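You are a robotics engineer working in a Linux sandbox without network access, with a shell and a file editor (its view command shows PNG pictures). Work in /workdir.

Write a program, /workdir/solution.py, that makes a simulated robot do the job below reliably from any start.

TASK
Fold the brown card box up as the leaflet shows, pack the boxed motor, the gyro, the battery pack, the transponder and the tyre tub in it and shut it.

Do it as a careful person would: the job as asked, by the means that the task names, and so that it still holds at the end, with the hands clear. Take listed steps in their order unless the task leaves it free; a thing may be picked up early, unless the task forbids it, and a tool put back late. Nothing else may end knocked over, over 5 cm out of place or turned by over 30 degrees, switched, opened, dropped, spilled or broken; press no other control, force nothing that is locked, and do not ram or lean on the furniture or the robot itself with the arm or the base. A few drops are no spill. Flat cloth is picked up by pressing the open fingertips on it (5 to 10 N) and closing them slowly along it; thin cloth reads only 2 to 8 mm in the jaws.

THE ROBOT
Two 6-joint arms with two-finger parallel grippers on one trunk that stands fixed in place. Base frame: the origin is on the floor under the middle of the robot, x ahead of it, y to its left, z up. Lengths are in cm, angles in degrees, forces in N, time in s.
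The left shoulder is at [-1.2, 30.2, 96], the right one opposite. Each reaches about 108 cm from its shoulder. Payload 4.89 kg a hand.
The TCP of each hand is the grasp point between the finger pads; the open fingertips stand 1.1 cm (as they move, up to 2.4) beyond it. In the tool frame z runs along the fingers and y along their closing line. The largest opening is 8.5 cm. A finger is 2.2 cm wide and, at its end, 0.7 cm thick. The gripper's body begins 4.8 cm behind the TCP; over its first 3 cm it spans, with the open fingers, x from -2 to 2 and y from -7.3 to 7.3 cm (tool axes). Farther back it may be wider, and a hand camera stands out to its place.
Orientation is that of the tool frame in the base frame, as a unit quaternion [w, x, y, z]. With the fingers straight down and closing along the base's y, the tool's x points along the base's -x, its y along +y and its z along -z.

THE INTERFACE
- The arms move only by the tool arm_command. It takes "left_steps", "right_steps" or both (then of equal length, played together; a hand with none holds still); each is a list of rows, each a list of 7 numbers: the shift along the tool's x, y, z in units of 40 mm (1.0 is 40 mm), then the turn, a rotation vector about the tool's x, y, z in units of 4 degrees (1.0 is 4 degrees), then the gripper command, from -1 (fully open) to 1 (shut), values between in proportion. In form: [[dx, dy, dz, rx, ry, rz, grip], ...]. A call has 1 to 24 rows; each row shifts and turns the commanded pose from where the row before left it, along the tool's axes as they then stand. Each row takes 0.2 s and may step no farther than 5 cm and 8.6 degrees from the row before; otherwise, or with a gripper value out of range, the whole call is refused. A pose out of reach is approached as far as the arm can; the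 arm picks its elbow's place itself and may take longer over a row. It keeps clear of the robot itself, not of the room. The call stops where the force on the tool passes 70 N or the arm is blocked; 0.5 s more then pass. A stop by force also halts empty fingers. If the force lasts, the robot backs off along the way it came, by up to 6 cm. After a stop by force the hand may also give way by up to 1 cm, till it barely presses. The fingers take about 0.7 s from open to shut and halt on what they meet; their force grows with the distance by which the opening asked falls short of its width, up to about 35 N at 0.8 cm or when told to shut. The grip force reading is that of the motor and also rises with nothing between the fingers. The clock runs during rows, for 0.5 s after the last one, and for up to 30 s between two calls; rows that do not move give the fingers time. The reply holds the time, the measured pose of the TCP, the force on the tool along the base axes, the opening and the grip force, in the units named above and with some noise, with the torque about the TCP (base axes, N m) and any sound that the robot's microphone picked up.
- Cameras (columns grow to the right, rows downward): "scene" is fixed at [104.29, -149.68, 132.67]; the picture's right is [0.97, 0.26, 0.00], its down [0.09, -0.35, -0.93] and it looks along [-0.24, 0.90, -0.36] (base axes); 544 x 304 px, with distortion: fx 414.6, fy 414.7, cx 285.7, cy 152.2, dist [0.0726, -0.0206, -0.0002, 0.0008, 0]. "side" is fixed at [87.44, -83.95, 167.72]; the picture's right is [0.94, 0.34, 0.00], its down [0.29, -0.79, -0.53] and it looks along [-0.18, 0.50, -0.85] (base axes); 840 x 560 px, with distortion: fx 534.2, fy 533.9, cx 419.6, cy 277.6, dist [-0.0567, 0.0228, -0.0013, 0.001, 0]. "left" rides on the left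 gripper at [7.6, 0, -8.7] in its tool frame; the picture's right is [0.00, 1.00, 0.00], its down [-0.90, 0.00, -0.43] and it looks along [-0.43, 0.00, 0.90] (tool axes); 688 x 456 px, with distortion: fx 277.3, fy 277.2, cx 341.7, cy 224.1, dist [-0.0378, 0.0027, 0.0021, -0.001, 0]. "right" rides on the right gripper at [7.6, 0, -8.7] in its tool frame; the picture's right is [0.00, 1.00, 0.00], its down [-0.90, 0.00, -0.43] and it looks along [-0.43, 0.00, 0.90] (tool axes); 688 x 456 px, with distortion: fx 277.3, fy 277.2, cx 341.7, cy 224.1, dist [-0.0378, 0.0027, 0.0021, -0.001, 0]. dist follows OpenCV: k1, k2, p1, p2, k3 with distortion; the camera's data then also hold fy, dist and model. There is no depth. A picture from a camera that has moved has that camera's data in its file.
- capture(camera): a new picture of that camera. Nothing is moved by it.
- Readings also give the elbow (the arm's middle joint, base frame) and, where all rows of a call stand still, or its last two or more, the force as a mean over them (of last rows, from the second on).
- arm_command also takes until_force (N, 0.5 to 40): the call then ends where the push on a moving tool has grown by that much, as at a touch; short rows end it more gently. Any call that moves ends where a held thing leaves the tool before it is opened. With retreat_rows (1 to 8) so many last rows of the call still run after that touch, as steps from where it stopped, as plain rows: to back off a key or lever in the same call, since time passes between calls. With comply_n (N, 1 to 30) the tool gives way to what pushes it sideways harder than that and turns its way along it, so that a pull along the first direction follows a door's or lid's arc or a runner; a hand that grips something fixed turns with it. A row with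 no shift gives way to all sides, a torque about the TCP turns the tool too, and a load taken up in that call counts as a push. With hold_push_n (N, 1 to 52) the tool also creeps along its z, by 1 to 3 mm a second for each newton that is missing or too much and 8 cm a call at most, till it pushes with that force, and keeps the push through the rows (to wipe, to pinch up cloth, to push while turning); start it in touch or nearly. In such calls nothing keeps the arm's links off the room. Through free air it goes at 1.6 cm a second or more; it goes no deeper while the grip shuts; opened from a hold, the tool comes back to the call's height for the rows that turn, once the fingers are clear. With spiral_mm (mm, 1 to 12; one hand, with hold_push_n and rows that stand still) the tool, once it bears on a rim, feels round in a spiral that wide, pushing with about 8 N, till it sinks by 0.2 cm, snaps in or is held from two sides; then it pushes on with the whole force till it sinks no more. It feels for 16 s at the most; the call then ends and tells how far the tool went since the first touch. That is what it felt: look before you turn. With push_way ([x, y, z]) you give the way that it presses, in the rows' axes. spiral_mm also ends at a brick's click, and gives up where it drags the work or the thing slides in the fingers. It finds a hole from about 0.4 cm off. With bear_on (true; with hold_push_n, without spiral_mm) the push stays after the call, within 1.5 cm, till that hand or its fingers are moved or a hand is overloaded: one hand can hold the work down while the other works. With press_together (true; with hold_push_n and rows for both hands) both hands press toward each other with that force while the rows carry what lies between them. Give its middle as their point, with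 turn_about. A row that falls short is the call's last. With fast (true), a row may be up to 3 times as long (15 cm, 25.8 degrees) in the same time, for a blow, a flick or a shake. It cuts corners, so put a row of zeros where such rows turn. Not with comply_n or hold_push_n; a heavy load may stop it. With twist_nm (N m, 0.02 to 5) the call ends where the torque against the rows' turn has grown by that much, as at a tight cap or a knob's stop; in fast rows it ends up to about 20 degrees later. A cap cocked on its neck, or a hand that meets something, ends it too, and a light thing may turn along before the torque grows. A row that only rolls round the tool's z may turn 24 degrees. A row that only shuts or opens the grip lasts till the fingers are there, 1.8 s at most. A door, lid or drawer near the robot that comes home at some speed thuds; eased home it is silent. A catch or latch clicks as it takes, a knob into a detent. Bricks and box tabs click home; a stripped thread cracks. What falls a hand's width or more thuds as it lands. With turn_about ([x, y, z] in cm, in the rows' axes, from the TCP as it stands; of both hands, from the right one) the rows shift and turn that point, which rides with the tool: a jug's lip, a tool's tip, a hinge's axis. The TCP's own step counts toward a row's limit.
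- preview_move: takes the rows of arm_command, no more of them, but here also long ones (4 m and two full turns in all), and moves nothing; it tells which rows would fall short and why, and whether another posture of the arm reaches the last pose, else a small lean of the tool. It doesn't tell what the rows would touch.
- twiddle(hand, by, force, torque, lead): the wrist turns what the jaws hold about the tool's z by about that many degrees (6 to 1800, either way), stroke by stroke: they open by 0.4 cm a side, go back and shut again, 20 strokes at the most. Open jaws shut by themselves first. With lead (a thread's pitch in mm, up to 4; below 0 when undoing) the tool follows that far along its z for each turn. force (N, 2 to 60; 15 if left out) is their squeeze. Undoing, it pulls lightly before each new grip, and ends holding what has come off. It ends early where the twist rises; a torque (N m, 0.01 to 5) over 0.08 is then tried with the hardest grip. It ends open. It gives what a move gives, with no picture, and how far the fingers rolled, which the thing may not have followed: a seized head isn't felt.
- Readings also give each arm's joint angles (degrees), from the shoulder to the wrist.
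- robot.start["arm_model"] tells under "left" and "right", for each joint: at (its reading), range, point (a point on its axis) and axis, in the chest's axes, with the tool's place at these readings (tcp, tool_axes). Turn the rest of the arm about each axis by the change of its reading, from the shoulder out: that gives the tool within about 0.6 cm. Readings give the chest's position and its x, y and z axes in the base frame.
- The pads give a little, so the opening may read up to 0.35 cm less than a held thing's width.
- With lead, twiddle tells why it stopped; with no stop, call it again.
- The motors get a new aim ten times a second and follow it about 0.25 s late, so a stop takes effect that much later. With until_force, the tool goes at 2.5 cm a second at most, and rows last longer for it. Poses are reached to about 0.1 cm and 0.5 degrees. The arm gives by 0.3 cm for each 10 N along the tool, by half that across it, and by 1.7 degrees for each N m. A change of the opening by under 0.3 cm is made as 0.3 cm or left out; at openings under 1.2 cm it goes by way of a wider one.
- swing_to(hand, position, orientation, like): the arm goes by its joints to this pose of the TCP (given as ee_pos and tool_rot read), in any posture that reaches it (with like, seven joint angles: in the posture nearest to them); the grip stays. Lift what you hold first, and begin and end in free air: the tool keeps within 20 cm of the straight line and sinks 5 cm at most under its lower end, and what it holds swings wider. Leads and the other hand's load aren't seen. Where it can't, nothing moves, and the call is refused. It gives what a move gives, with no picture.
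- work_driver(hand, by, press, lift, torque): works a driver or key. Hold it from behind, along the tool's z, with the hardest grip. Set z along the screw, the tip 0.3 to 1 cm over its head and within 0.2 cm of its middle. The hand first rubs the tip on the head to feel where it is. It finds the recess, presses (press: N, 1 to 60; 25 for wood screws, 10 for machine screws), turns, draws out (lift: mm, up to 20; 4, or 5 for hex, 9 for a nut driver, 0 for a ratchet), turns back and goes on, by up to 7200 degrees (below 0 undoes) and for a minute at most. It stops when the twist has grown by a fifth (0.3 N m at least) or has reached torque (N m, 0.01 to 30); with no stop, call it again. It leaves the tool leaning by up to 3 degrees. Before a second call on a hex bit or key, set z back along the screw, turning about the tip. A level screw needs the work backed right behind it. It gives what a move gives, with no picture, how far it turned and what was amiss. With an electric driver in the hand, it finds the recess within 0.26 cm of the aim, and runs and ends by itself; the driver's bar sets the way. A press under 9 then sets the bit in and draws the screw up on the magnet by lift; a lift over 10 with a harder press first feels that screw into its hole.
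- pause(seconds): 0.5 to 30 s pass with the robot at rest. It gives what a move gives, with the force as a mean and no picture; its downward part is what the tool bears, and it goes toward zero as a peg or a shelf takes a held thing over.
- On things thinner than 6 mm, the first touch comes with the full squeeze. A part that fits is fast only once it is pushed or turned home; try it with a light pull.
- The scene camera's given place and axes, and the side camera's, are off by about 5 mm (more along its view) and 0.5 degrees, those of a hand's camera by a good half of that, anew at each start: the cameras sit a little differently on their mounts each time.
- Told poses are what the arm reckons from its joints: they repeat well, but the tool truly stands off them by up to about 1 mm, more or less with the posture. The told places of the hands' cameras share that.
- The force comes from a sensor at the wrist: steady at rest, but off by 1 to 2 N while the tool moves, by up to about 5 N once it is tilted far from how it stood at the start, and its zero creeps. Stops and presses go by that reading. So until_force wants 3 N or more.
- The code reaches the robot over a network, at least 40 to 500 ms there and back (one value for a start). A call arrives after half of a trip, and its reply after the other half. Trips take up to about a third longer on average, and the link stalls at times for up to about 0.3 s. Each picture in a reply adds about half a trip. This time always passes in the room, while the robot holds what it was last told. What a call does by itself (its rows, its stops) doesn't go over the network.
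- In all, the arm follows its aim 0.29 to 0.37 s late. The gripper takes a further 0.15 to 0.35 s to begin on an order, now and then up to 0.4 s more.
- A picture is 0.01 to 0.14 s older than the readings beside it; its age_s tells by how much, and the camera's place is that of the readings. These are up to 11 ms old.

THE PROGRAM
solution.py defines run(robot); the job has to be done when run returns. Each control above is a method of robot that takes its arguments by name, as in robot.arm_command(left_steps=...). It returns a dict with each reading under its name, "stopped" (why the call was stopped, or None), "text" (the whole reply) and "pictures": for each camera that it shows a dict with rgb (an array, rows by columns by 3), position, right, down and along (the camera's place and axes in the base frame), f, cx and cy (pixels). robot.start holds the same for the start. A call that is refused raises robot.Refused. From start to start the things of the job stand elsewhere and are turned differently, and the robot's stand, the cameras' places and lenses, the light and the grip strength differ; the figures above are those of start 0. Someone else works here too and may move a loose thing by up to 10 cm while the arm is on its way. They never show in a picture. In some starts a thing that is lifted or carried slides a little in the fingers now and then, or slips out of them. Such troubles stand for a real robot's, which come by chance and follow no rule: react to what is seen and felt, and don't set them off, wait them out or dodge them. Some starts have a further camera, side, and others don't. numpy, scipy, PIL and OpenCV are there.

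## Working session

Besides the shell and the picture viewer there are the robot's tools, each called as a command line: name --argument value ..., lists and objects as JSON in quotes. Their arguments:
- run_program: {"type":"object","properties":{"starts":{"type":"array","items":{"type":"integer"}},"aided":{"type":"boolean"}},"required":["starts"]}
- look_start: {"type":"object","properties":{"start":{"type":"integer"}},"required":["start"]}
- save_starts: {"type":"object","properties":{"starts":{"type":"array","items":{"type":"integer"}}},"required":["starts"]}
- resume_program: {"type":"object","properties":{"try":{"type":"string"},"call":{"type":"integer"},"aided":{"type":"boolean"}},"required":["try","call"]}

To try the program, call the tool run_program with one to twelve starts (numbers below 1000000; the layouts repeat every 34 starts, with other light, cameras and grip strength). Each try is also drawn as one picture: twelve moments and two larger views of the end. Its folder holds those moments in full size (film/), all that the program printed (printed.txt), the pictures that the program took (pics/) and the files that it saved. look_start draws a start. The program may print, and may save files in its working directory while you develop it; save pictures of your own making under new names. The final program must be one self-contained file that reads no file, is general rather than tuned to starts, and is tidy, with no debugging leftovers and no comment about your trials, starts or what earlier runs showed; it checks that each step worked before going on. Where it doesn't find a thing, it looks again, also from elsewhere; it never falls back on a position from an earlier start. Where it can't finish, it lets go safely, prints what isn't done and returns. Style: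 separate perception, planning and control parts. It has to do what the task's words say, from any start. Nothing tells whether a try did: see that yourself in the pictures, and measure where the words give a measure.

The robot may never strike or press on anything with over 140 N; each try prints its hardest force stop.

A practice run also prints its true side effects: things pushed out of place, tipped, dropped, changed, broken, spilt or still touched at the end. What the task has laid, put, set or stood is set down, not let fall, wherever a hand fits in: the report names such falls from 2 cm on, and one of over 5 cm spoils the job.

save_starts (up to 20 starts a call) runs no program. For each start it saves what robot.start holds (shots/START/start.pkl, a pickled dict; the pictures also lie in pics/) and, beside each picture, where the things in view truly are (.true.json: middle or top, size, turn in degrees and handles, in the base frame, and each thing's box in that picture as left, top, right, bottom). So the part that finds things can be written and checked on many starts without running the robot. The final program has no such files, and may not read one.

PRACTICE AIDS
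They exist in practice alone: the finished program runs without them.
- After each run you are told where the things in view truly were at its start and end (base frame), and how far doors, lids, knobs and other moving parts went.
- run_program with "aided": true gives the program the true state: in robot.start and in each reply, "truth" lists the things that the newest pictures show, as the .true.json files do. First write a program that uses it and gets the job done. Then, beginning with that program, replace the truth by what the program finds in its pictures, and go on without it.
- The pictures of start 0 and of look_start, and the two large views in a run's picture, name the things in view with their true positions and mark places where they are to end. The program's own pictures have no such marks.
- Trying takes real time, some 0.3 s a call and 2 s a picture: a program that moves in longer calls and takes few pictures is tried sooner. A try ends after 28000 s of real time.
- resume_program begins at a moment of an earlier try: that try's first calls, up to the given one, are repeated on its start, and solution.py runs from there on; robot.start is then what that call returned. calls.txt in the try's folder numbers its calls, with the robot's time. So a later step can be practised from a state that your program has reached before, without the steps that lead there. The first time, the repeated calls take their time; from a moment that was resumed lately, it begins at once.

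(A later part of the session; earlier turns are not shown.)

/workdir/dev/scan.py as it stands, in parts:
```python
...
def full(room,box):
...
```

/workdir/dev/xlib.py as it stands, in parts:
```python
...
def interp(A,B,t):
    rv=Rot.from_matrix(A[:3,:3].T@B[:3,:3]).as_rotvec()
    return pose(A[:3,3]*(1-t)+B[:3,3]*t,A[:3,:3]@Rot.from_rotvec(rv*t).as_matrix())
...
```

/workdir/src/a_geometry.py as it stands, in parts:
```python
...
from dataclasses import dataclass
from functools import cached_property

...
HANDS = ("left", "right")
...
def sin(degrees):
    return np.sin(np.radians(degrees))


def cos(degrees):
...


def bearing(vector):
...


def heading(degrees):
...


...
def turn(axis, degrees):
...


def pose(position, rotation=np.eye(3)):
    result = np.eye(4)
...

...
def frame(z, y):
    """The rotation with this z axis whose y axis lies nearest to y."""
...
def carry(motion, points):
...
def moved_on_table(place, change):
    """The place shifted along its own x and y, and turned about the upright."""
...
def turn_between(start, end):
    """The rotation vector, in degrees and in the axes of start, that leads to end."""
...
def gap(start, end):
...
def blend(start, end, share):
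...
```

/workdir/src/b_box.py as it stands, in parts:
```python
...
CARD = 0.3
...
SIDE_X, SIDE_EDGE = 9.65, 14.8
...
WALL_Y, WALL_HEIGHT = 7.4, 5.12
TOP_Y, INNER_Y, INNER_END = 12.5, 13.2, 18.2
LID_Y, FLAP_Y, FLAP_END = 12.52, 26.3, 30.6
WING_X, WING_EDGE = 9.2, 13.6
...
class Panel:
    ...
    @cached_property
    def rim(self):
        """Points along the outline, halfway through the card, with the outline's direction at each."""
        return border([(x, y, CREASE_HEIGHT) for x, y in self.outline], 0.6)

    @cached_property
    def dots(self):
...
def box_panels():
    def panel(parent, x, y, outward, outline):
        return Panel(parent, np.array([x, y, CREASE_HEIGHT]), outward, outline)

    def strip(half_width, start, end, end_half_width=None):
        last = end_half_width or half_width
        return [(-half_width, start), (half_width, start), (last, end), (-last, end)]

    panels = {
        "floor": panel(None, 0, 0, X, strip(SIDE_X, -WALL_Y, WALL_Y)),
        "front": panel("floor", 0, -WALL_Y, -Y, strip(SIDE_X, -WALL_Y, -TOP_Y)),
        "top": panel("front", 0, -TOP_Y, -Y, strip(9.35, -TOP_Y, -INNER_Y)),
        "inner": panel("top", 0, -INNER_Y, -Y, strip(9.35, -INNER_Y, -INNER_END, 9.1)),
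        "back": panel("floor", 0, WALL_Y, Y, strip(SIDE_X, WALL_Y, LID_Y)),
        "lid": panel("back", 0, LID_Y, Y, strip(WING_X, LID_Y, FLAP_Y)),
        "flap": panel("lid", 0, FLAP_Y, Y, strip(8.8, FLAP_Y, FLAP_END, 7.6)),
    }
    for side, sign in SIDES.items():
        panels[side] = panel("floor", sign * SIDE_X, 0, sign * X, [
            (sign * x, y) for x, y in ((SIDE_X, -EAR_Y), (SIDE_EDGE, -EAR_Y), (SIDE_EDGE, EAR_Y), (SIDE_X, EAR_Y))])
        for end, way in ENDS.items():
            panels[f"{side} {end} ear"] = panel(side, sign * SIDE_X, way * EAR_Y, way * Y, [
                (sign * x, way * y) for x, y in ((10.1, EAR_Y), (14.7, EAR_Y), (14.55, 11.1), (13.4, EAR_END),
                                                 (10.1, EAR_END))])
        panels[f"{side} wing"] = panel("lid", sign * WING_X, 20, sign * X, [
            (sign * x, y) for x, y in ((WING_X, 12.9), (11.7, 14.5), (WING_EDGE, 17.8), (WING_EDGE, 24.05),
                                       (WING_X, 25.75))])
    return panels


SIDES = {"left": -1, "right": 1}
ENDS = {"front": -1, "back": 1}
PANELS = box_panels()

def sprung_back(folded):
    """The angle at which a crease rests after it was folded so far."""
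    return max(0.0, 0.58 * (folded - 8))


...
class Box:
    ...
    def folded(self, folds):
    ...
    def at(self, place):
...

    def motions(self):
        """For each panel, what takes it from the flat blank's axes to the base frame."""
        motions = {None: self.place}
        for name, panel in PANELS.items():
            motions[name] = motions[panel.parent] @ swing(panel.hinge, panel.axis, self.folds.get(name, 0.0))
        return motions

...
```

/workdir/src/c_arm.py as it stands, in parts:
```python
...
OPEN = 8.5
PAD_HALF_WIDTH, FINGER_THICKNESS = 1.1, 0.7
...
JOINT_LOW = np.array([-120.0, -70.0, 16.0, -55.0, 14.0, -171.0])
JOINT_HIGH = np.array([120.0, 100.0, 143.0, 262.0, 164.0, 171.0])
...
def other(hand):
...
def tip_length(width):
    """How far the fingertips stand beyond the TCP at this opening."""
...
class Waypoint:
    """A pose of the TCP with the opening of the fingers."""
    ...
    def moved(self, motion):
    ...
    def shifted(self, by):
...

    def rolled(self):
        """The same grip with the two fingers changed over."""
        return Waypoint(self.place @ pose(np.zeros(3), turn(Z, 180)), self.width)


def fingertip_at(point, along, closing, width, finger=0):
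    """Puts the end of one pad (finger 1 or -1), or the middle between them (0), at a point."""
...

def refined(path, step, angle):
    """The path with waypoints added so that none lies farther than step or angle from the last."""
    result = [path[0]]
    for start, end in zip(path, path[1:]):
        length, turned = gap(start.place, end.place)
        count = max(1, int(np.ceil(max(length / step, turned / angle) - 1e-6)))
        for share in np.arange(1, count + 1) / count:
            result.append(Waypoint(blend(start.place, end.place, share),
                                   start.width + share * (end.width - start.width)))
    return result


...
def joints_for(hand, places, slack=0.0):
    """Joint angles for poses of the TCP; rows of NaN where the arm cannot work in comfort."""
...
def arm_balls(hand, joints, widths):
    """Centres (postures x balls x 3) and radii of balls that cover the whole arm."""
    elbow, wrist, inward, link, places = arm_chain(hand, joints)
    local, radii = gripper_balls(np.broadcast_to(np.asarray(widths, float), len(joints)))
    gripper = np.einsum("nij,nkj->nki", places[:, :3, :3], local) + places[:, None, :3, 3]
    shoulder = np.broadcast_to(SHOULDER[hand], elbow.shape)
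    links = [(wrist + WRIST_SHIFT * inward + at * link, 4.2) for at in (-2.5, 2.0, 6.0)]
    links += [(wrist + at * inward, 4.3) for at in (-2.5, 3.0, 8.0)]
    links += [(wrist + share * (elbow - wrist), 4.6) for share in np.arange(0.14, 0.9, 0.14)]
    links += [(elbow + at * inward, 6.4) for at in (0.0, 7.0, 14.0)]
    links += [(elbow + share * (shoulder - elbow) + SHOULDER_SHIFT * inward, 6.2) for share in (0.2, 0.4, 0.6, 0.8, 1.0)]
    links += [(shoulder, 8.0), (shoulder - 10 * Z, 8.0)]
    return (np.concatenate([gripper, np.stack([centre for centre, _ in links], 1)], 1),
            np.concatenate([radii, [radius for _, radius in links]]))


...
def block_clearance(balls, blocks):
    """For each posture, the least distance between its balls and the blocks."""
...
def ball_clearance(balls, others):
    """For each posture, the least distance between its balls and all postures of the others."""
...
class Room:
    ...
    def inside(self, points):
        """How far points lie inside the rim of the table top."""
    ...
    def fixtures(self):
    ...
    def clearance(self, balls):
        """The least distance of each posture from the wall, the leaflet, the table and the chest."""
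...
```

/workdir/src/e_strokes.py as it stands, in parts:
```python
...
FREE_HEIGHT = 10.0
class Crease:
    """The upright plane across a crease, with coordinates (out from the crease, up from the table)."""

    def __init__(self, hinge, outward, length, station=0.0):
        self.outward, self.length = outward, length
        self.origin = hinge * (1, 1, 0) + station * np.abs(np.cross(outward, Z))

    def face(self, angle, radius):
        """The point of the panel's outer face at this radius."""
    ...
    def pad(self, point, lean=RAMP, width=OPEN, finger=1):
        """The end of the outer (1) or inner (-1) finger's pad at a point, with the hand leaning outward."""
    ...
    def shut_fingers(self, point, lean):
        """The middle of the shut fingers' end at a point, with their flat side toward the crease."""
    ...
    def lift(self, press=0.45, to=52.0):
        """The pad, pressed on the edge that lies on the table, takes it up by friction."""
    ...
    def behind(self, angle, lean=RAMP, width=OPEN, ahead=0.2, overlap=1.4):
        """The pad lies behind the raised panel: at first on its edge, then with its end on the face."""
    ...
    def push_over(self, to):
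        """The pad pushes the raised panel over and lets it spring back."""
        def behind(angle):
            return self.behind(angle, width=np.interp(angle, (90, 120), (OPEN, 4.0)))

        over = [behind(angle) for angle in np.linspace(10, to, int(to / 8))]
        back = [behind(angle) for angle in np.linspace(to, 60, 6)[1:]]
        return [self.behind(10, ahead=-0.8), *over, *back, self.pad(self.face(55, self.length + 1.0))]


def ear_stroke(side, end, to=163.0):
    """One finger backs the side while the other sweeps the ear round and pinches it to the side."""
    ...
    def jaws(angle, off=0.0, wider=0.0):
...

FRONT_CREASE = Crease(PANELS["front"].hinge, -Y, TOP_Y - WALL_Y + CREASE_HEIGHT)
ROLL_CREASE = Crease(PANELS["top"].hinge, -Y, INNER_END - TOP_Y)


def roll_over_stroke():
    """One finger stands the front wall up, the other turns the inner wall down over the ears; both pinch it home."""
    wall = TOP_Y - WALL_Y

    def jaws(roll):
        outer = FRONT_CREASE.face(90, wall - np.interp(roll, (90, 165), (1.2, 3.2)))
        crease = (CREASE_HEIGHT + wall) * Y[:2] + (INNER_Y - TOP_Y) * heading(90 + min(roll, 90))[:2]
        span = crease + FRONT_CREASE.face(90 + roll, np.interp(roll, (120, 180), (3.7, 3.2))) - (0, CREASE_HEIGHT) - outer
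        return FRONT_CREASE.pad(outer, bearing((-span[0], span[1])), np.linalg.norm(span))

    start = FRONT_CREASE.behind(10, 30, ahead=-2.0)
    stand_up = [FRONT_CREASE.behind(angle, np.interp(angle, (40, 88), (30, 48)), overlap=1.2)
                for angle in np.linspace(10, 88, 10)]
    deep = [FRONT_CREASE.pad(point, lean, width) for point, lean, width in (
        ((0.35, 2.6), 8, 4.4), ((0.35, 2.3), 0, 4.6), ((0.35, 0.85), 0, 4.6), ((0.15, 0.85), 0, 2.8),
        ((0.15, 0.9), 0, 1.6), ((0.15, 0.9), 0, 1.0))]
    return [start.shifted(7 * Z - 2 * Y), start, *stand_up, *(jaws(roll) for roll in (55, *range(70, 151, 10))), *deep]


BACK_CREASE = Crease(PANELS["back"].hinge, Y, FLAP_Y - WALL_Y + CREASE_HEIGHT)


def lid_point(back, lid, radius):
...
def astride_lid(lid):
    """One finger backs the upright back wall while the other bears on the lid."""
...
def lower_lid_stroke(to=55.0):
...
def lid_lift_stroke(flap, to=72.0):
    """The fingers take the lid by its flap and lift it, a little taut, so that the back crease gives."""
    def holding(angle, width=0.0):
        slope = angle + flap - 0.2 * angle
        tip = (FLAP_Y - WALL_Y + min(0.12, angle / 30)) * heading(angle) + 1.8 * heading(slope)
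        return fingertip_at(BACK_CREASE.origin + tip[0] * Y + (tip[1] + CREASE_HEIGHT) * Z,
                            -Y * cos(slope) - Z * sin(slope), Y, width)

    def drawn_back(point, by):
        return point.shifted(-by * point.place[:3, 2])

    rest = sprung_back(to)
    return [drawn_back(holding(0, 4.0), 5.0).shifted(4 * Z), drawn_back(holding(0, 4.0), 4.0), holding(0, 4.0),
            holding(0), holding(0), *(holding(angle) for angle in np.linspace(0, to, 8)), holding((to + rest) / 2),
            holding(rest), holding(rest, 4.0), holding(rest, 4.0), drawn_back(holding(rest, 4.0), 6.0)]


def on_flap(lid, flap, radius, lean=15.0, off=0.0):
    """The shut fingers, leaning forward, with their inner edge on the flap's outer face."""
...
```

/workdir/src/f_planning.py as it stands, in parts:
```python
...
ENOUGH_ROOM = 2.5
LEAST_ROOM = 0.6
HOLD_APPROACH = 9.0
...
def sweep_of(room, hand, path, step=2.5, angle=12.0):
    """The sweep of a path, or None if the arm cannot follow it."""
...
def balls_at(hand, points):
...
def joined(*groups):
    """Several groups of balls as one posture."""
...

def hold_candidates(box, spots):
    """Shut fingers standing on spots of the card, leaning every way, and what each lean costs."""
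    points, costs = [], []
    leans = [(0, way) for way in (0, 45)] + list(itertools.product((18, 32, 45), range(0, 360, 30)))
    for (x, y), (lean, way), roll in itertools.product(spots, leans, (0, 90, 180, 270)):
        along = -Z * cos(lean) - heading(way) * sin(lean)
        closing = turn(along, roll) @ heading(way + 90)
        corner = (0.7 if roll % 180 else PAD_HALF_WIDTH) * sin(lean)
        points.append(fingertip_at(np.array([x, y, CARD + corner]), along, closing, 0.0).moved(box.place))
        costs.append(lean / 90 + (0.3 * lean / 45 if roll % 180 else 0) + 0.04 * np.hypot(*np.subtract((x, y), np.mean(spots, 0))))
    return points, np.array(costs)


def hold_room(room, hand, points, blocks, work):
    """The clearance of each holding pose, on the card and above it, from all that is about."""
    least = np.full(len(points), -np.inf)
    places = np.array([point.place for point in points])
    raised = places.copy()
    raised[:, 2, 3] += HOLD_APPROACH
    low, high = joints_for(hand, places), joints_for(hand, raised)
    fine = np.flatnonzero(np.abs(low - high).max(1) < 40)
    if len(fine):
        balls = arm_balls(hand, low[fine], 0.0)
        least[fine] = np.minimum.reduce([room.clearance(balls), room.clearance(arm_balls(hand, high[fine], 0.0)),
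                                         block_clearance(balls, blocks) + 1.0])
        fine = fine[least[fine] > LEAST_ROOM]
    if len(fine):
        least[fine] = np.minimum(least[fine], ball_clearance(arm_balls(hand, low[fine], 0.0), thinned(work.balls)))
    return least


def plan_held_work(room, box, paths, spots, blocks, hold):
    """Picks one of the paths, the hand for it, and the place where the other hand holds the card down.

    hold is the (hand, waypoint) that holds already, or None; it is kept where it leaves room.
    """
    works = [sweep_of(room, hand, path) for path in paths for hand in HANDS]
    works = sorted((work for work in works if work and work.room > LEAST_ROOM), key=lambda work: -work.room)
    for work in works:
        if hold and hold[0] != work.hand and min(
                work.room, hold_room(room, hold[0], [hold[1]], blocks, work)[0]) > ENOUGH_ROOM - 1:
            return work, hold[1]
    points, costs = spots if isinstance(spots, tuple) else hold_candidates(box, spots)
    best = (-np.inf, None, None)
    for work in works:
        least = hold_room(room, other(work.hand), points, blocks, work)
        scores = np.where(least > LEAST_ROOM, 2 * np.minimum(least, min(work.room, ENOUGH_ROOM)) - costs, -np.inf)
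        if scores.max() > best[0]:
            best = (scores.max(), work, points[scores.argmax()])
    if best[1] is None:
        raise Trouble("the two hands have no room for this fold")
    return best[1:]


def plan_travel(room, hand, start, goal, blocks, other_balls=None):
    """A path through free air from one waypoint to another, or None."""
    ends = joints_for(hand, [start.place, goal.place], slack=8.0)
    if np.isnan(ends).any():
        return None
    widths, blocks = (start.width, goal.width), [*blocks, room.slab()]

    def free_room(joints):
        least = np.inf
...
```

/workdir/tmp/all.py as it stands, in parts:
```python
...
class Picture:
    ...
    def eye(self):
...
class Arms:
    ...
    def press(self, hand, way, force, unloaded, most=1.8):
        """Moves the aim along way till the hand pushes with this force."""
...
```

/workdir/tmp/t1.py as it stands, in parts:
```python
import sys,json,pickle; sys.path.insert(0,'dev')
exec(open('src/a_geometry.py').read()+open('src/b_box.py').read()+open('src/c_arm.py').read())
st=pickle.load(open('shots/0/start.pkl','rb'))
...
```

```bash
cd /workdir
python - <<'P'
def sub(f,*pairs):
    s=open(f).read()
    for a,b in zip(pairs[::2],pairs[1::2]):
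        assert s.count(a)==1,(f,a,s.count(a)); s=s.replace(a,b)
    open(f,'w').write(s)
sub('src/b_box.py','panel("lid", sign * WING_X, 20,','panel("lid", sign * WING_X, 21,',
'''    def motions(self):''','''    def rim(self):
        motions = self.motions()
        return np.concatenate([carry(motions[name], panel.rim[0][::2]) for name, panel in PANELS.items()])

    def motions(self):''',
'''def sprung_back''','''def hanging_on(name):
    """The panel and all that turn with it."""
    return [name] + [below for child, panel in PANELS.items() if panel.parent == name for below in hanging_on(child)]


def sprung_back''')
sub('src/c_arm.py','for at in (0.0, 7.0, 14.0)]','for at in (0.0, 6.0, 12.0, 17.5)]',
'''def refined(path, step, angle):
    """The path with waypoints added so that none lies farther than step or angle from the last."""
    result = [path[0]]
    for start, end in zip(path, path[1:]):
        length, turned = gap(start.place, end.place)
        count = max(1, int(np.ceil(max(length / step, turned / angle) - 1e-6)))
        for share in np.arange(1, count + 1) / count:
            result.append(Waypoint(blend(start.place, end.place, share),
                                   start.width + share * (end.width - start.width)))
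    return result
''','''def refined_together(paths, step, angle):
    """Paths of one length, with waypoints added in step so that none lies farther than step or angle from the last."""
    results = [[path[0]] for path in paths]
    for index in range(len(paths[0]) - 1):
        legs = [path[index:index + 2] for path in paths]
        count = int(np.max([np.divide(gap(start.place, end.place), (step, angle)) for start, end in legs]) - 1e-6) + 1
        for result, (start, end) in zip(results, legs):
            result += [Waypoint(blend(start.place, end.place, share), start.width + share * (end.width - start.width))
                       for share in np.arange(1, count) / count] + [end]
    return results


def refined(path, step, angle):
    return refined_together([path], step, angle)[0]
''',
'''    def rolled(self):''','''    def opened(self, width):
        return Waypoint(self.place, width)

    def drawn_back(self, by):
        return self.shifted(-by * self.place[:3, 2])

    def rolled(self):''')
sub('src/e_strokes.py','''    def __init__(self, hinge, outward, length, station=0.0):
        self.outward, self.length = outward, length
        self.origin = hinge * (1, 1, 0) + station * np.abs(np.cross(outward, Z))
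''','''    def __init__(self, name, length):
        self.origin, self.outward, self.length = PANELS[name].hinge * (1, 1, 0), PANELS[name].outward, length
''','Crease(PANELS["front"].hinge, -Y,','Crease("front",','ROLL_CREASE = Crease(PANELS["top"].hinge, -Y, INNER_END - TOP_Y)\n','','Crease(PANELS["back"].hinge, Y,','Crease("back",',
'''        return [self.behind(10, ahead=-0.8), *over, *back, self.pad(self.face(55, self.length + 1.0))]''',
'''        clear = self.pad(self.face(55, self.length + 1.0))
        return [self.behind(10, ahead=-0.8), *over, *back, clear, clear.shifted(6 * Z)]''',
'''    return [start.shifted(7 * Z - 2 * Y), start, *stand_up, *(jaws(roll) for roll in (55, *range(70, 151, 10))), *deep]''',
'''    return [start.shifted(7 * Z - 2 * Y), start, *stand_up, *(jaws(roll) for roll in (55, *range(70, 151, 10))), *deep]


def leave_wall_stroke():
    low = FRONT_CREASE.pad((0.15, 0.9), 0, 1.0).opened(3.0)
    return [low, low.shifted(FREE_HEIGHT * Z)]''',
'''    def drawn_back(point, by):
        return point.shifted(-by * point.place[:3, 2])

''','',
'''[drawn_back(holding(0, 4.0), 5.0).shifted(4 * Z), drawn_back(holding(0, 4.0), 4.0), holding(0, 4.0),''','''[holding(0, 4.0).drawn_back(5.0).shifted(4 * Z), holding(0, 4.0).drawn_back(4.0), holding(0, 4.0),''',
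'drawn_back(holding(rest, 4.0), 6.0)]','holding(rest, 4.0).drawn_back(6.0)]')
open('src/e_strokes.py','a').write('''

def tuck_strokes(lean):
    """The paths of the hand that lowers the lid and, in step, of that which leaves the front wall to tuck the flap in."""
    hold = FRONT_CREASE.shut_fingers((0.1, 5.5), lean)
    ready, tucked = on_flap(66, 42, 3.3, lean, off=0.7), on_flap(77, 100, 2.1, lean)
    waiting, away = ready.shifted(-3 * Y), tucked.shifted(3 * Z - 5 * Y)
    shares = np.linspace(0.25, 1, 4)
    pairs = [(55, hold), (55, hold.shifted(0.6 * Z)), (55, hold.shifted(Z - 5 * Y)), (55, waiting), (60, waiting),
             (67, waiting), (67, ready)]
    pairs += [(67, on_flap(66, flap, radius, lean)) for flap, radius in zip(np.linspace(53, 103, 6), np.linspace(3.3, 2.8, 6))]
    pairs += [(67 + 12 * share, on_flap(66 + 11 * share, 103 - 3 * share, 2.8 - 0.7 * share, lean)) for share in shares]
    pairs += [(79 + 6 * share, tucked.shifted(-2 * share ** 2 * Y)) for share in shares]
    pairs += [(lid, away) for lid in (85, 88, 94, 94)]
    lid_path = [astride_lid(lid) for lid, _ in pairs] + [astride_lid(92).shifted(0.6 * Y + up * Z) for up in (0.6, 6)]
    return lid_path, [point for _, point in pairs] + [away] * 2


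@dataclass(eq=False)
class Step:
    """A step of the leaflet: one hand holds a panel down while the other folds another with the stroke.

    passes are folds that the card goes through on the way, and result those at which it comes to rest.
    With a crease, the panel is first lifted off the table by its edge, under a push of press.
    """
    title: str
    panel: str
    stroke: list
    passes: list
    result: dict
    held: str = "floor"
    crease: Crease = None
    press: float = 9.0
    wide: float = 0.8
    pace: float = 0.6

    @cached_property
    def path(self):
        if not self.crease:
            return self.stroke
        return [*(self.crease.pad((self.crease.length + self.wide, height)) for height in (FREE_HEIGHT, 0.7)),
                *self.crease.lift(), *self.stroke]


def leaflet_steps():
    def edge_fold(title, name, length, to, result, **options):
        crease = Crease(name, length)
        return Step(title, name, crease.push_over(to), [{name: angle} for angle in (0, 90, min(to, 155))], result,
                    crease=crease, **options)

    steps = [edge_fold(f"fold the {side} side up", side, SIDE_EDGE - SIDE_X, 166,
                       {side: 79, **{f"{side} {end} ear": -22 for end in ENDS}}) for side in SIDES]
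    for end, side in itertools.product(ENDS, SIDES):
        ear = f"{side} {end} ear"
        steps.append(Step(f"turn the {ear} in", ear, ear_stroke(side, end),
                          [{side: 88, ear: angle} for angle in (0, 90, 130, 163)], {ear: 89}, pace=0.5))
    steps += [
        edge_fold("crease the top of the front wall", "top", INNER_END - TOP_Y, 156, {"top": 78}, press=6.0),
        Step("lift the front wall", "front", [FRONT_CREASE.pad((FRONT_CREASE.length + out, up)) for out, up in ((2.5, 2.7), (3.5, 10.5))],
             [{"front": 50}], {"front": 22}, crease=FRONT_CREASE, press=10.0, wide=3.0, pace=2.0),
        Step("roll the front wall over the ears", "front", roll_over_stroke() + leave_wall_stroke(),
             [{"front": 90, "top": top, "inner": inner} for top, inner in ((80, 4), (90, 50))],
             dict.fromkeys(("front", "top", "inner", *SIDES), 90), pace=0.5)]
    steps += [edge_fold(f"fold the {side} wing up", f"{side} wing", WING_EDGE - WING_X, 178, {f"{side} wing": 92}, held="lid")
              for side in SIDES]
    return steps + [
        edge_fold("fold the flap up", "flap", FLAP_END - FLAP_Y, 110, {"flap": 56}, held="lid"),
        Step("raise the lid", "back", lid_lift_stroke(56), [{"back": angle} for angle in (0, 45, 72)],
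             {"back": 34, "lid": 4, "flap": 52}, pace=1.2)]


FOLDING = leaflet_steps()
LOCKING = next(step for step in FOLDING if "inner" in step.result)
SHUTTING = Step("shut the box", "lid", lower_lid_stroke(), [], {"back": 90, "lid": 92, "flap": 88}, pace=0.8)
HOLD_SPOTS = {"floor": list(itertools.product((-5, 0, 5), (-3.5, 0, 3.5))),
              "lid": list(itertools.product((-4, 0, 4), (16, 19, 22)))}
''')
s=open('src/f_planning.py').read()
a=s.index('def hold_candidates'); b=s.index('def hold_room')
s=s[:a]+'''@cache
def holds_on(panel):
    """Shut fingers standing on spots of the panel and leaning every way, with their spots and what each costs."""
    holds, spots = [], HOLD_SPOTS[panel]
    leans = [(0, way) for way in (0, 45)] + list(itertools.product((18, 32, 45), range(0, 360, 30)))
    for spot, (lean, way), roll in itertools.product(spots, leans, (0, 90, 180, 270)):
        along = -Z * cos(lean) - heading(way) * sin(lean)
        corner = (FINGER_THICKNESS if roll % 180 else PAD_HALF_WIDTH) * sin(lean)
        point = fingertip_at(np.array([*spot, CARD + corner]), along, turn(along, roll) @ heading(way + 90), 0.0)
        holds.append((point.place, (*spot, 0), lean / (56 if roll % 180 else 90) + 0.04 * np.hypot(*(spot - np.mean(spots, 0)))))
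    return [np.array(column) for column in zip(*holds)]


'''+s[b:]
s=s.replace('def hold_room(room, hand, points, blocks, work):','def hold_room(room, hand, places, blocks, work):').replace('''    least = np.full(len(points), -np.inf)
    places = np.array([point.place for point in points])
''','''    least = np.full(len(places), -np.inf)
''')
a=s.index('def plan_held_work'); b=s.index('def plan_travel')
s=s[:a]+'''def placed(path, place, rolled=False):
    return [(point.rolled() if rolled else point).moved(place) for point in path]


@dataclass
class Teamwork:
    """The hand that works a step, which way round it does, and where the other holds; all in the box's frame.

    together holds the paths, by hand, on which both go on afterwards, if any; balls are the space that they take.
    """
    hand: str
    rolled: bool
    hold: Waypoint
    balls: tuple
    together: dict = None


def plan_fold(room, box, step, held=None):
    """Shares a fold out between the hands, or None; held is a (hand, waypoint) that is kept where it leaves room."""
    works = [(sweep_of(room, hand, placed(step.path, box.place, rolled)), rolled) for hand in HANDS for rolled in (False, True)]
    works = sorted((pair for pair in works if pair[0] and pair[0].room > LEAST_ROOM), key=lambda pair: -pair[0].room)
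    blocks = [block for folds in step.passes for block in box.folded(folds).blocks(without=(step.held,))]
    places, spots, costs = holds_on(step.held)

    def teamwork(work, rolled, place):
        hold = Waypoint(place, 0.0)
        return Teamwork(work.hand, rolled, hold, joined(work.balls, balls_at(other(work.hand), [hold.moved(box.place)])))

    if held:
        place = np.linalg.inv(box.place) @ held[1].place
        on_panel = np.linalg.norm(spots - carry(place, tip_length(0) * Z), axis=1).min() < 1.8
        for work, rolled in works:
            if on_panel and work.hand != held[0] and ENOUGH_ROOM - 1 < min(
                    work.room, hold_room(room, held[0], held[1].place[None], blocks, work)[0]):
                return teamwork(work, rolled, place)
    best = (-np.inf, None)
    on_table = room.inside(carry(box.place, spots)) > 2.5
    for work, rolled in works:
        least = hold_room(room, other(work.hand), box.place @ places, blocks, work)
        scores = np.where(on_table & (least > LEAST_ROOM), 2 * np.minimum(least, min(work.room, ENOUGH_ROOM)) - costs, -np.inf)
        if scores.max() > best[0]:
            best = (scores.max(), teamwork(work, rolled, places[scores.argmax()]))
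    return best[1]


def plan_shutting(room, box):
    """Shares the shutting out between the hands, or None."""
    best = (LEAST_ROOM, None)
    for lean in (25, 15, 35):
        lid_path, flap_path = tuck_strokes(lean)
        hold = flap_path[0]
        lid_path, flap_path = refined_together([[SHUTTING.path[0], *SHUTTING.path, *lid_path],
                                                [hold.shifted(HOLD_APPROACH * Z), *[hold] * len(SHUTTING.path), *flap_path]], 3, 12)
        for hand, rolled, turned in itertools.product(HANDS, (False, True), (False, True)):
            first = sweep_of(room, hand, placed(lid_path, box.place, rolled), 9, 30)
            second = first and sweep_of(room, other(hand), placed(flap_path, box.place, turned), 9, 30)
            if second:
                apart = min(ball_clearance((one[None], first.balls[1]), (two[None], second.balls[1]))[0]
                            for one, two in zip(first.balls[0], second.balls[0]))
                score = min(first.room, second.room, apart, ENOUGH_ROOM) - abs(lean - 25) / 30
                if score > best[0]:
                    paths = [placed(path, np.eye(4), way) for path, way in zip(tuck_strokes(lean), (rolled, turned))]
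                    best = (score, Teamwork(hand, rolled, paths[1][0], joined(first.balls, second.balls),
                                            dict(zip((hand, other(hand)), paths))))
    return best[1]


def plan_step(room, box, step, held=None):
    return plan_shutting(room, box) if step is SHUTTING else plan_fold(room, box, step, held)


'''+s[b:]
open('src/f_planning.py','w').write(s)
sub('src/a_geometry.py','from functools import cached_property','from functools import cache, cached_property')
P
cat > src/f_planning_places.py <<'P'
# ======================================================================================
# Planning: where the box and the parts go
# ======================================================================================

PART_REACH = 3.0
SLOTS = [(-4.4, 3.0), (4.4, 3.0), (-4.4, -2.4), (4.4, -2.4)]
ROUND_SLOT = (0.0, 1.0)


def clear_of_fixtures(room, box, places):
    """For each place, how far the card would keep from the leaflet and the wall."""
    rim = box.at(np.eye(4)).rim()[::2]
    return block_clearance((rim @ np.swapaxes(places[:, :3, :3], 1, 2) + places[:, None, :3, 3], 0.0), room.fixtures())


def lies_safely(room, places):
    """For each place, whether the box's floor and lid would lie well on the table."""
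    return np.min([room.inside(places[:, :3] @ (0, y, 0, 1)) for y in (-WALL_Y, LID_Y, (LID_Y + FLAP_Y) / 2)], 0) > 4.0


def ease_of(room, places, path):
    """For each place of the box, how much room and joint travel the better hand has left along the path."""
    keys = path[::max(1, len(path) // 9)] + path[-1:]
    best = np.full(len(places), -np.inf)
    for hand, rolled in itertools.product(HANDS, (False, True)):
        poses = places[:, None] @ np.array([point.place for point in placed(keys, np.eye(4), rolled)])
        joints = joints_for(hand, poses.reshape(-1, 4, 4)).reshape(len(places), len(keys), 6)
        fine = np.flatnonzero(np.isfinite(joints).all((1, 2)) & (np.ptp(joints[..., 5], axis=1) < 200) & (best < 5))
        if len(fine):
            balls = arm_balls(hand, joints[fine].reshape(-1, 6), np.tile([point.width for point in keys], len(fine)))
            travel = np.minimum(joints[fine] - JOINT_LOW, JOINT_HIGH - joints[fine]).min((1, 2))
            best[fine] = np.maximum(best[fine], np.minimum(room.clearance(balls).reshape(len(fine), -1).min(1), travel / 4))
    return best


def plan_steps(room, box, steps):
    """The space that the hands take for all the steps, or None if one of them cannot be done here."""
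    taken = []
    for step in steps:
        team = plan_step(room, box, step)
        if team is None:
            return None
        taken.append(team.balls)
        box = box.folded(step.result)
    return joined(*taken)


def plan_place(room, box, steps):
    """A place for the box with room for the steps, not far from where it is, and the space that they take; or None."""
    facing = bearing(box.place[:3, 0]) - bearing(room.table[:3, 0])
    grid = np.array(list(itertools.product(np.arange(14.0, 84, 2), np.arange(6.0, 28, 1.5), facing + np.arange(-65, 66, 5))))
    places = room.table @ np.array([moved_on_table(np.eye(4), change) for change in grid])
    costs = (np.linalg.norm(places[:, :3, 3] - box.place[:3, 3], axis=1) + np.abs(grid[:, 2] - facing) / 2) / 25
    places, costs = (column[lies_safely(room, places)] for column in (places, costs))
    ease = np.minimum(clear_of_fixtures(room, box, places), 5.0)
    for path in [step.path for step in steps[::-1]] + (list(tuck_strokes(25)) if SHUTTING in steps else []):
        places, costs, ease = (column[ease > LEAST_ROOM + 0.4] for column in (places, costs, ease))
        ease = np.minimum(ease, ease_of(room, places, path))
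    tried = []
    for place in (places[index] for index in np.argsort(costs - ease) if ease[index] > LEAST_ROOM + 0.4):
        if len(tried) < 12 and all(max(np.divide(gap(place, earlier), (3, 7))) > 1 for earlier in tried):
            tried.append(place)
            taken = plan_steps(room, box.at(place), steps)
            if taken:
                return place, taken
    return None


def plan_route(room, box, goal):
    """Places along which the box slides to the goal, drawn away from the leaflet on the way if need be."""
    routes = [[point.place for point in refined([Waypoint(place, 0) for place in (
        box.place, shifted(blend(box.place, goal, 0.25), -detour * room.table[:3, 1]), goal)], 2.0, 4.0)] for detour in (0, 3, 6)]
    return max(routes, key=lambda route: min(clear_of_fixtures(room, box, np.array(route[1:])).min(), 1.5)
               - 9 * (not lies_safely(room, np.array(route[1:])).all()))


def is_locked(box):
    return box.folds.get("inner", 0) > 45


def slide_paths(room, box, route):
    """Paths of a hand that takes the box along the route: by its front wall, or else by pressing on its floor.

    Flat card turns only while it slides, and lags behind the fingers; so they go to and fro, and turn farther.
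    """
    if is_locked(box):
        grip = FRONT_CREASE.pad((0.15, 2.8), 0, 1.0)
        return [[(grip.rolled() if rolled else grip).moved(place) for place in route] for rolled in (False, True)]
    angle = np.clip(2.2 * turn_between(route[0], route[-1])[2], -50, 50)
    strokes = int(max(0.0, abs(angle) / 1.5 - gap(route[0], route[-1])[0]) / 10 + 0.8)
    shares = np.linspace(0, 1, max(len(route), 4 * strokes + 1) if not strokes else 4 * strokes + 1)
    centres = np.array([np.interp(shares, np.linspace(0, 1, len(route)), axis) for axis in np.array(route)[:, :3, 3].T]).T
    centres += np.outer(3.0 * sin(360 * strokes * shares), room.table[:3, 0])
    return [[fingertip_at(centre + CARD * Z, -Z, turn(Z, start + (share - 0.5) * angle) @ box.place[:3, 0], OPEN)
             for centre, share in zip(centres, shares)] for start in ((0, 180) if box.folds else range(0, 360, 45))]


def plan_slide(room, box, route):
    """The sweep of the hand that slides the box, from above its start to above its end, or None."""
    sweeps = [sweep_of(room, hand, [path[0].shifted(HOLD_APPROACH * Z), *path, path[-1].shifted(HOLD_APPROACH * Z)])
              for path in slide_paths(room, box, route) for hand in HANDS]
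    return max((sweep for sweep in sweeps if sweep and sweep.room > LEAST_ROOM), key=lambda sweep: sweep.room, default=None)


def card_balls(box, places):
    """Balls that cover the card at these places."""
    dots = box.at(np.eye(4)).dots()
    return np.array([carry(place, dots) for place in places]), np.full(len(dots), 1.5)


def room_around(points, taken):
    """How far a part at each of the points would keep from the space taken."""
    return ball_clearance((np.reshape(points, (-1, 1, 3)) + Z, np.array([PART_REACH])), taken)


def parking_places(room, start, taken, others):
    """Free places on the table, with their costs, where a hand can take a part from straight above."""
    spots = carry(room.table, list(itertools.product(np.arange(5.0, 96, 2), np.arange(5.0, 46, 2), [0])))
    free = np.minimum(room_around(spots, taken), block_clearance((spots[:, None], PART_REACH), room.fixtures()))
    for place in others:
        free = np.minimum(free, np.linalg.norm(spots - place[:3, 3], axis=1) - 2 * PART_REACH)
    upright = np.array([pose(spot) for spot in spots])
    ease = np.min([ease_of(room, upright, [fingertip_at(up * Z, -Z, closing, 5.0) for up in (0.5, 9)]) for closing in (X, Y)], 0)
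    costs = np.linalg.norm(spots - start[:3, 3], axis=1) / 25 - np.minimum(free, 5.0) - 0.3 * np.minimum(ease, 3.0)
    picked = []
    for index in np.argsort(costs):
        if free[index] > 1.5 and ease[index] > LEAST_ROOM and len(picked) < 8 and all(
                np.linalg.norm(spots[index] - spots[earlier]) > 4 for earlier in picked):
            picked.append(index)
    return [(costs[index] + abs(angle) / 200, pose(spots[index], turn(Z, angle) @ start[:3, :3]))
            for index in picked for angle in range(-135, 181, 45)]


def slot_places(box, part):
    """The places in the box for a part, with their costs."""
    if part.is_round:
        return [(0.0, box.place @ pose((*ROUND_SLOT, CARD), turn(Z, angle))) for angle in range(0, 360, 30)]
    return [(0.0, box.place @ pose((*slot, CARD), turn(Z, angle))) for slot in SLOTS for angle in (90, 270)]


def grasps_on(part):
    """The ways to hold a part, in its frame, with their costs."""
    grasps = []
    for angle, lean in itertools.product(range(0, 360, 30 if part.is_round else 90), (0, 15, -15, 30, -30, 44, -44, 56, -56)):
        ahead, width = heading(angle + 90), part.size[1 if angle % 180 else 0]
        tip = (0.5 + PAD_HALF_WIDTH * abs(sin(lean))) * Z + 0.8 * sin(lean) * ahead
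        grasps.append((abs(lean) / 30 + (width > part.size[1]), fingertip_at(tip, ahead * sin(lean) - Z * cos(lean), heading(angle), width)))
    return grasps


@dataclass
class Transfer:
    """A hand's grasp on a part, in the part's frame, and how it takes the part from start to goal."""
    part: Part
    hand: str
    grasp: Waypoint
    spare: float
    start: np.ndarray
    goal: np.ndarray
    height: float = 0.0

    def approach(self):
        around = self.grasp.moved(self.start).opened(self.grasp.width + self.spare)
        return [around.drawn_back(4.0).shifted(5 * Z), around.drawn_back(1.0).shifted(2.5 * Z), around]

    def carriage(self):
        ends = [self.grasp.moved(place) for place in (self.start, self.goal)]
        return [ends[0], *(end.shifted(self.height * Z) for end in ends), ends[1]]

    def retreat(self):
        loose = self.grasp.moved(self.goal).opened(self.grasp.width + 0.9)
        return [loose, loose.shifted(HOLD_APPROACH * Z)]


def plan_transfer(room, part, start, goals, blocks):
    """The cheapest way to take the part from start to one of the goals, which come with costs; or None."""
    def is_clear(hand, path, loaded=None):
        sweep = sweep_of(room, hand, path, 2.0)
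        if not sweep or sweep.room < LEAST_ROOM or block_clearance(sweep.balls, blocks).min() < -0.3:
            return False
        if loaded is None:
            return True
        corners = carry(np.linalg.inv(loaded.place), part.corners)
        high = np.array([carry(point.place, corners) for point in refined(path[1:3], 1.0, 12)])
        return block_clearance((high, 0.0), blocks + room.fixtures()).min() > 1.8

    takes = []
    for hand, (cost, grasp) in itertools.product(HANDS, grasps_on(part)):
        for spare in (2.6, 1.4):
            if is_clear(hand, Transfer(part, hand, grasp, spare, start, None).approach()):
                takes.append((cost - spare / 2, hand, grasp, spare))
                break
    footprint = np.concatenate([part.corners, part.corners / 2]) + 0.8 * Z
    goals = [(cost, goal) for cost, goal in goals if block_clearance((carry(goal, footprint)[None], 0.0), blocks)[0] > 0.1]
    choices = [(cost + more + gap(start, goal)[1] / 300, Transfer(part, hand, grasp, spare, start, goal))
               for cost, hand, grasp, spare in takes for more, goal in goals]
    for _, transfer in sorted(choices, key=lambda choice: choice[0])[:1500]:
        if is_clear(transfer.hand, transfer.retreat()):
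            for height in (5.0, 8.5, 13.0, 18.0, 23.0):
                transfer.height = height
                if is_clear(transfer.hand, transfer.carriage(), transfer.grasp):
                    return transfer
    return None
P
git init -q . 2>/dev/null; echo -e "runs\nshots\npics\nstart0\ntmp" > .gitignore; git add -A >/dev/null 2>&1; git -c user.name=a -c user.email=a@b commit -qm "planning" ; ls src
```

```text
a_geometry.py
b_box.py
c_arm.py
d_perception.py
e_strokes.py
f_planning.py
f_planning_places.py
g_control.pybash: git: command not found
```

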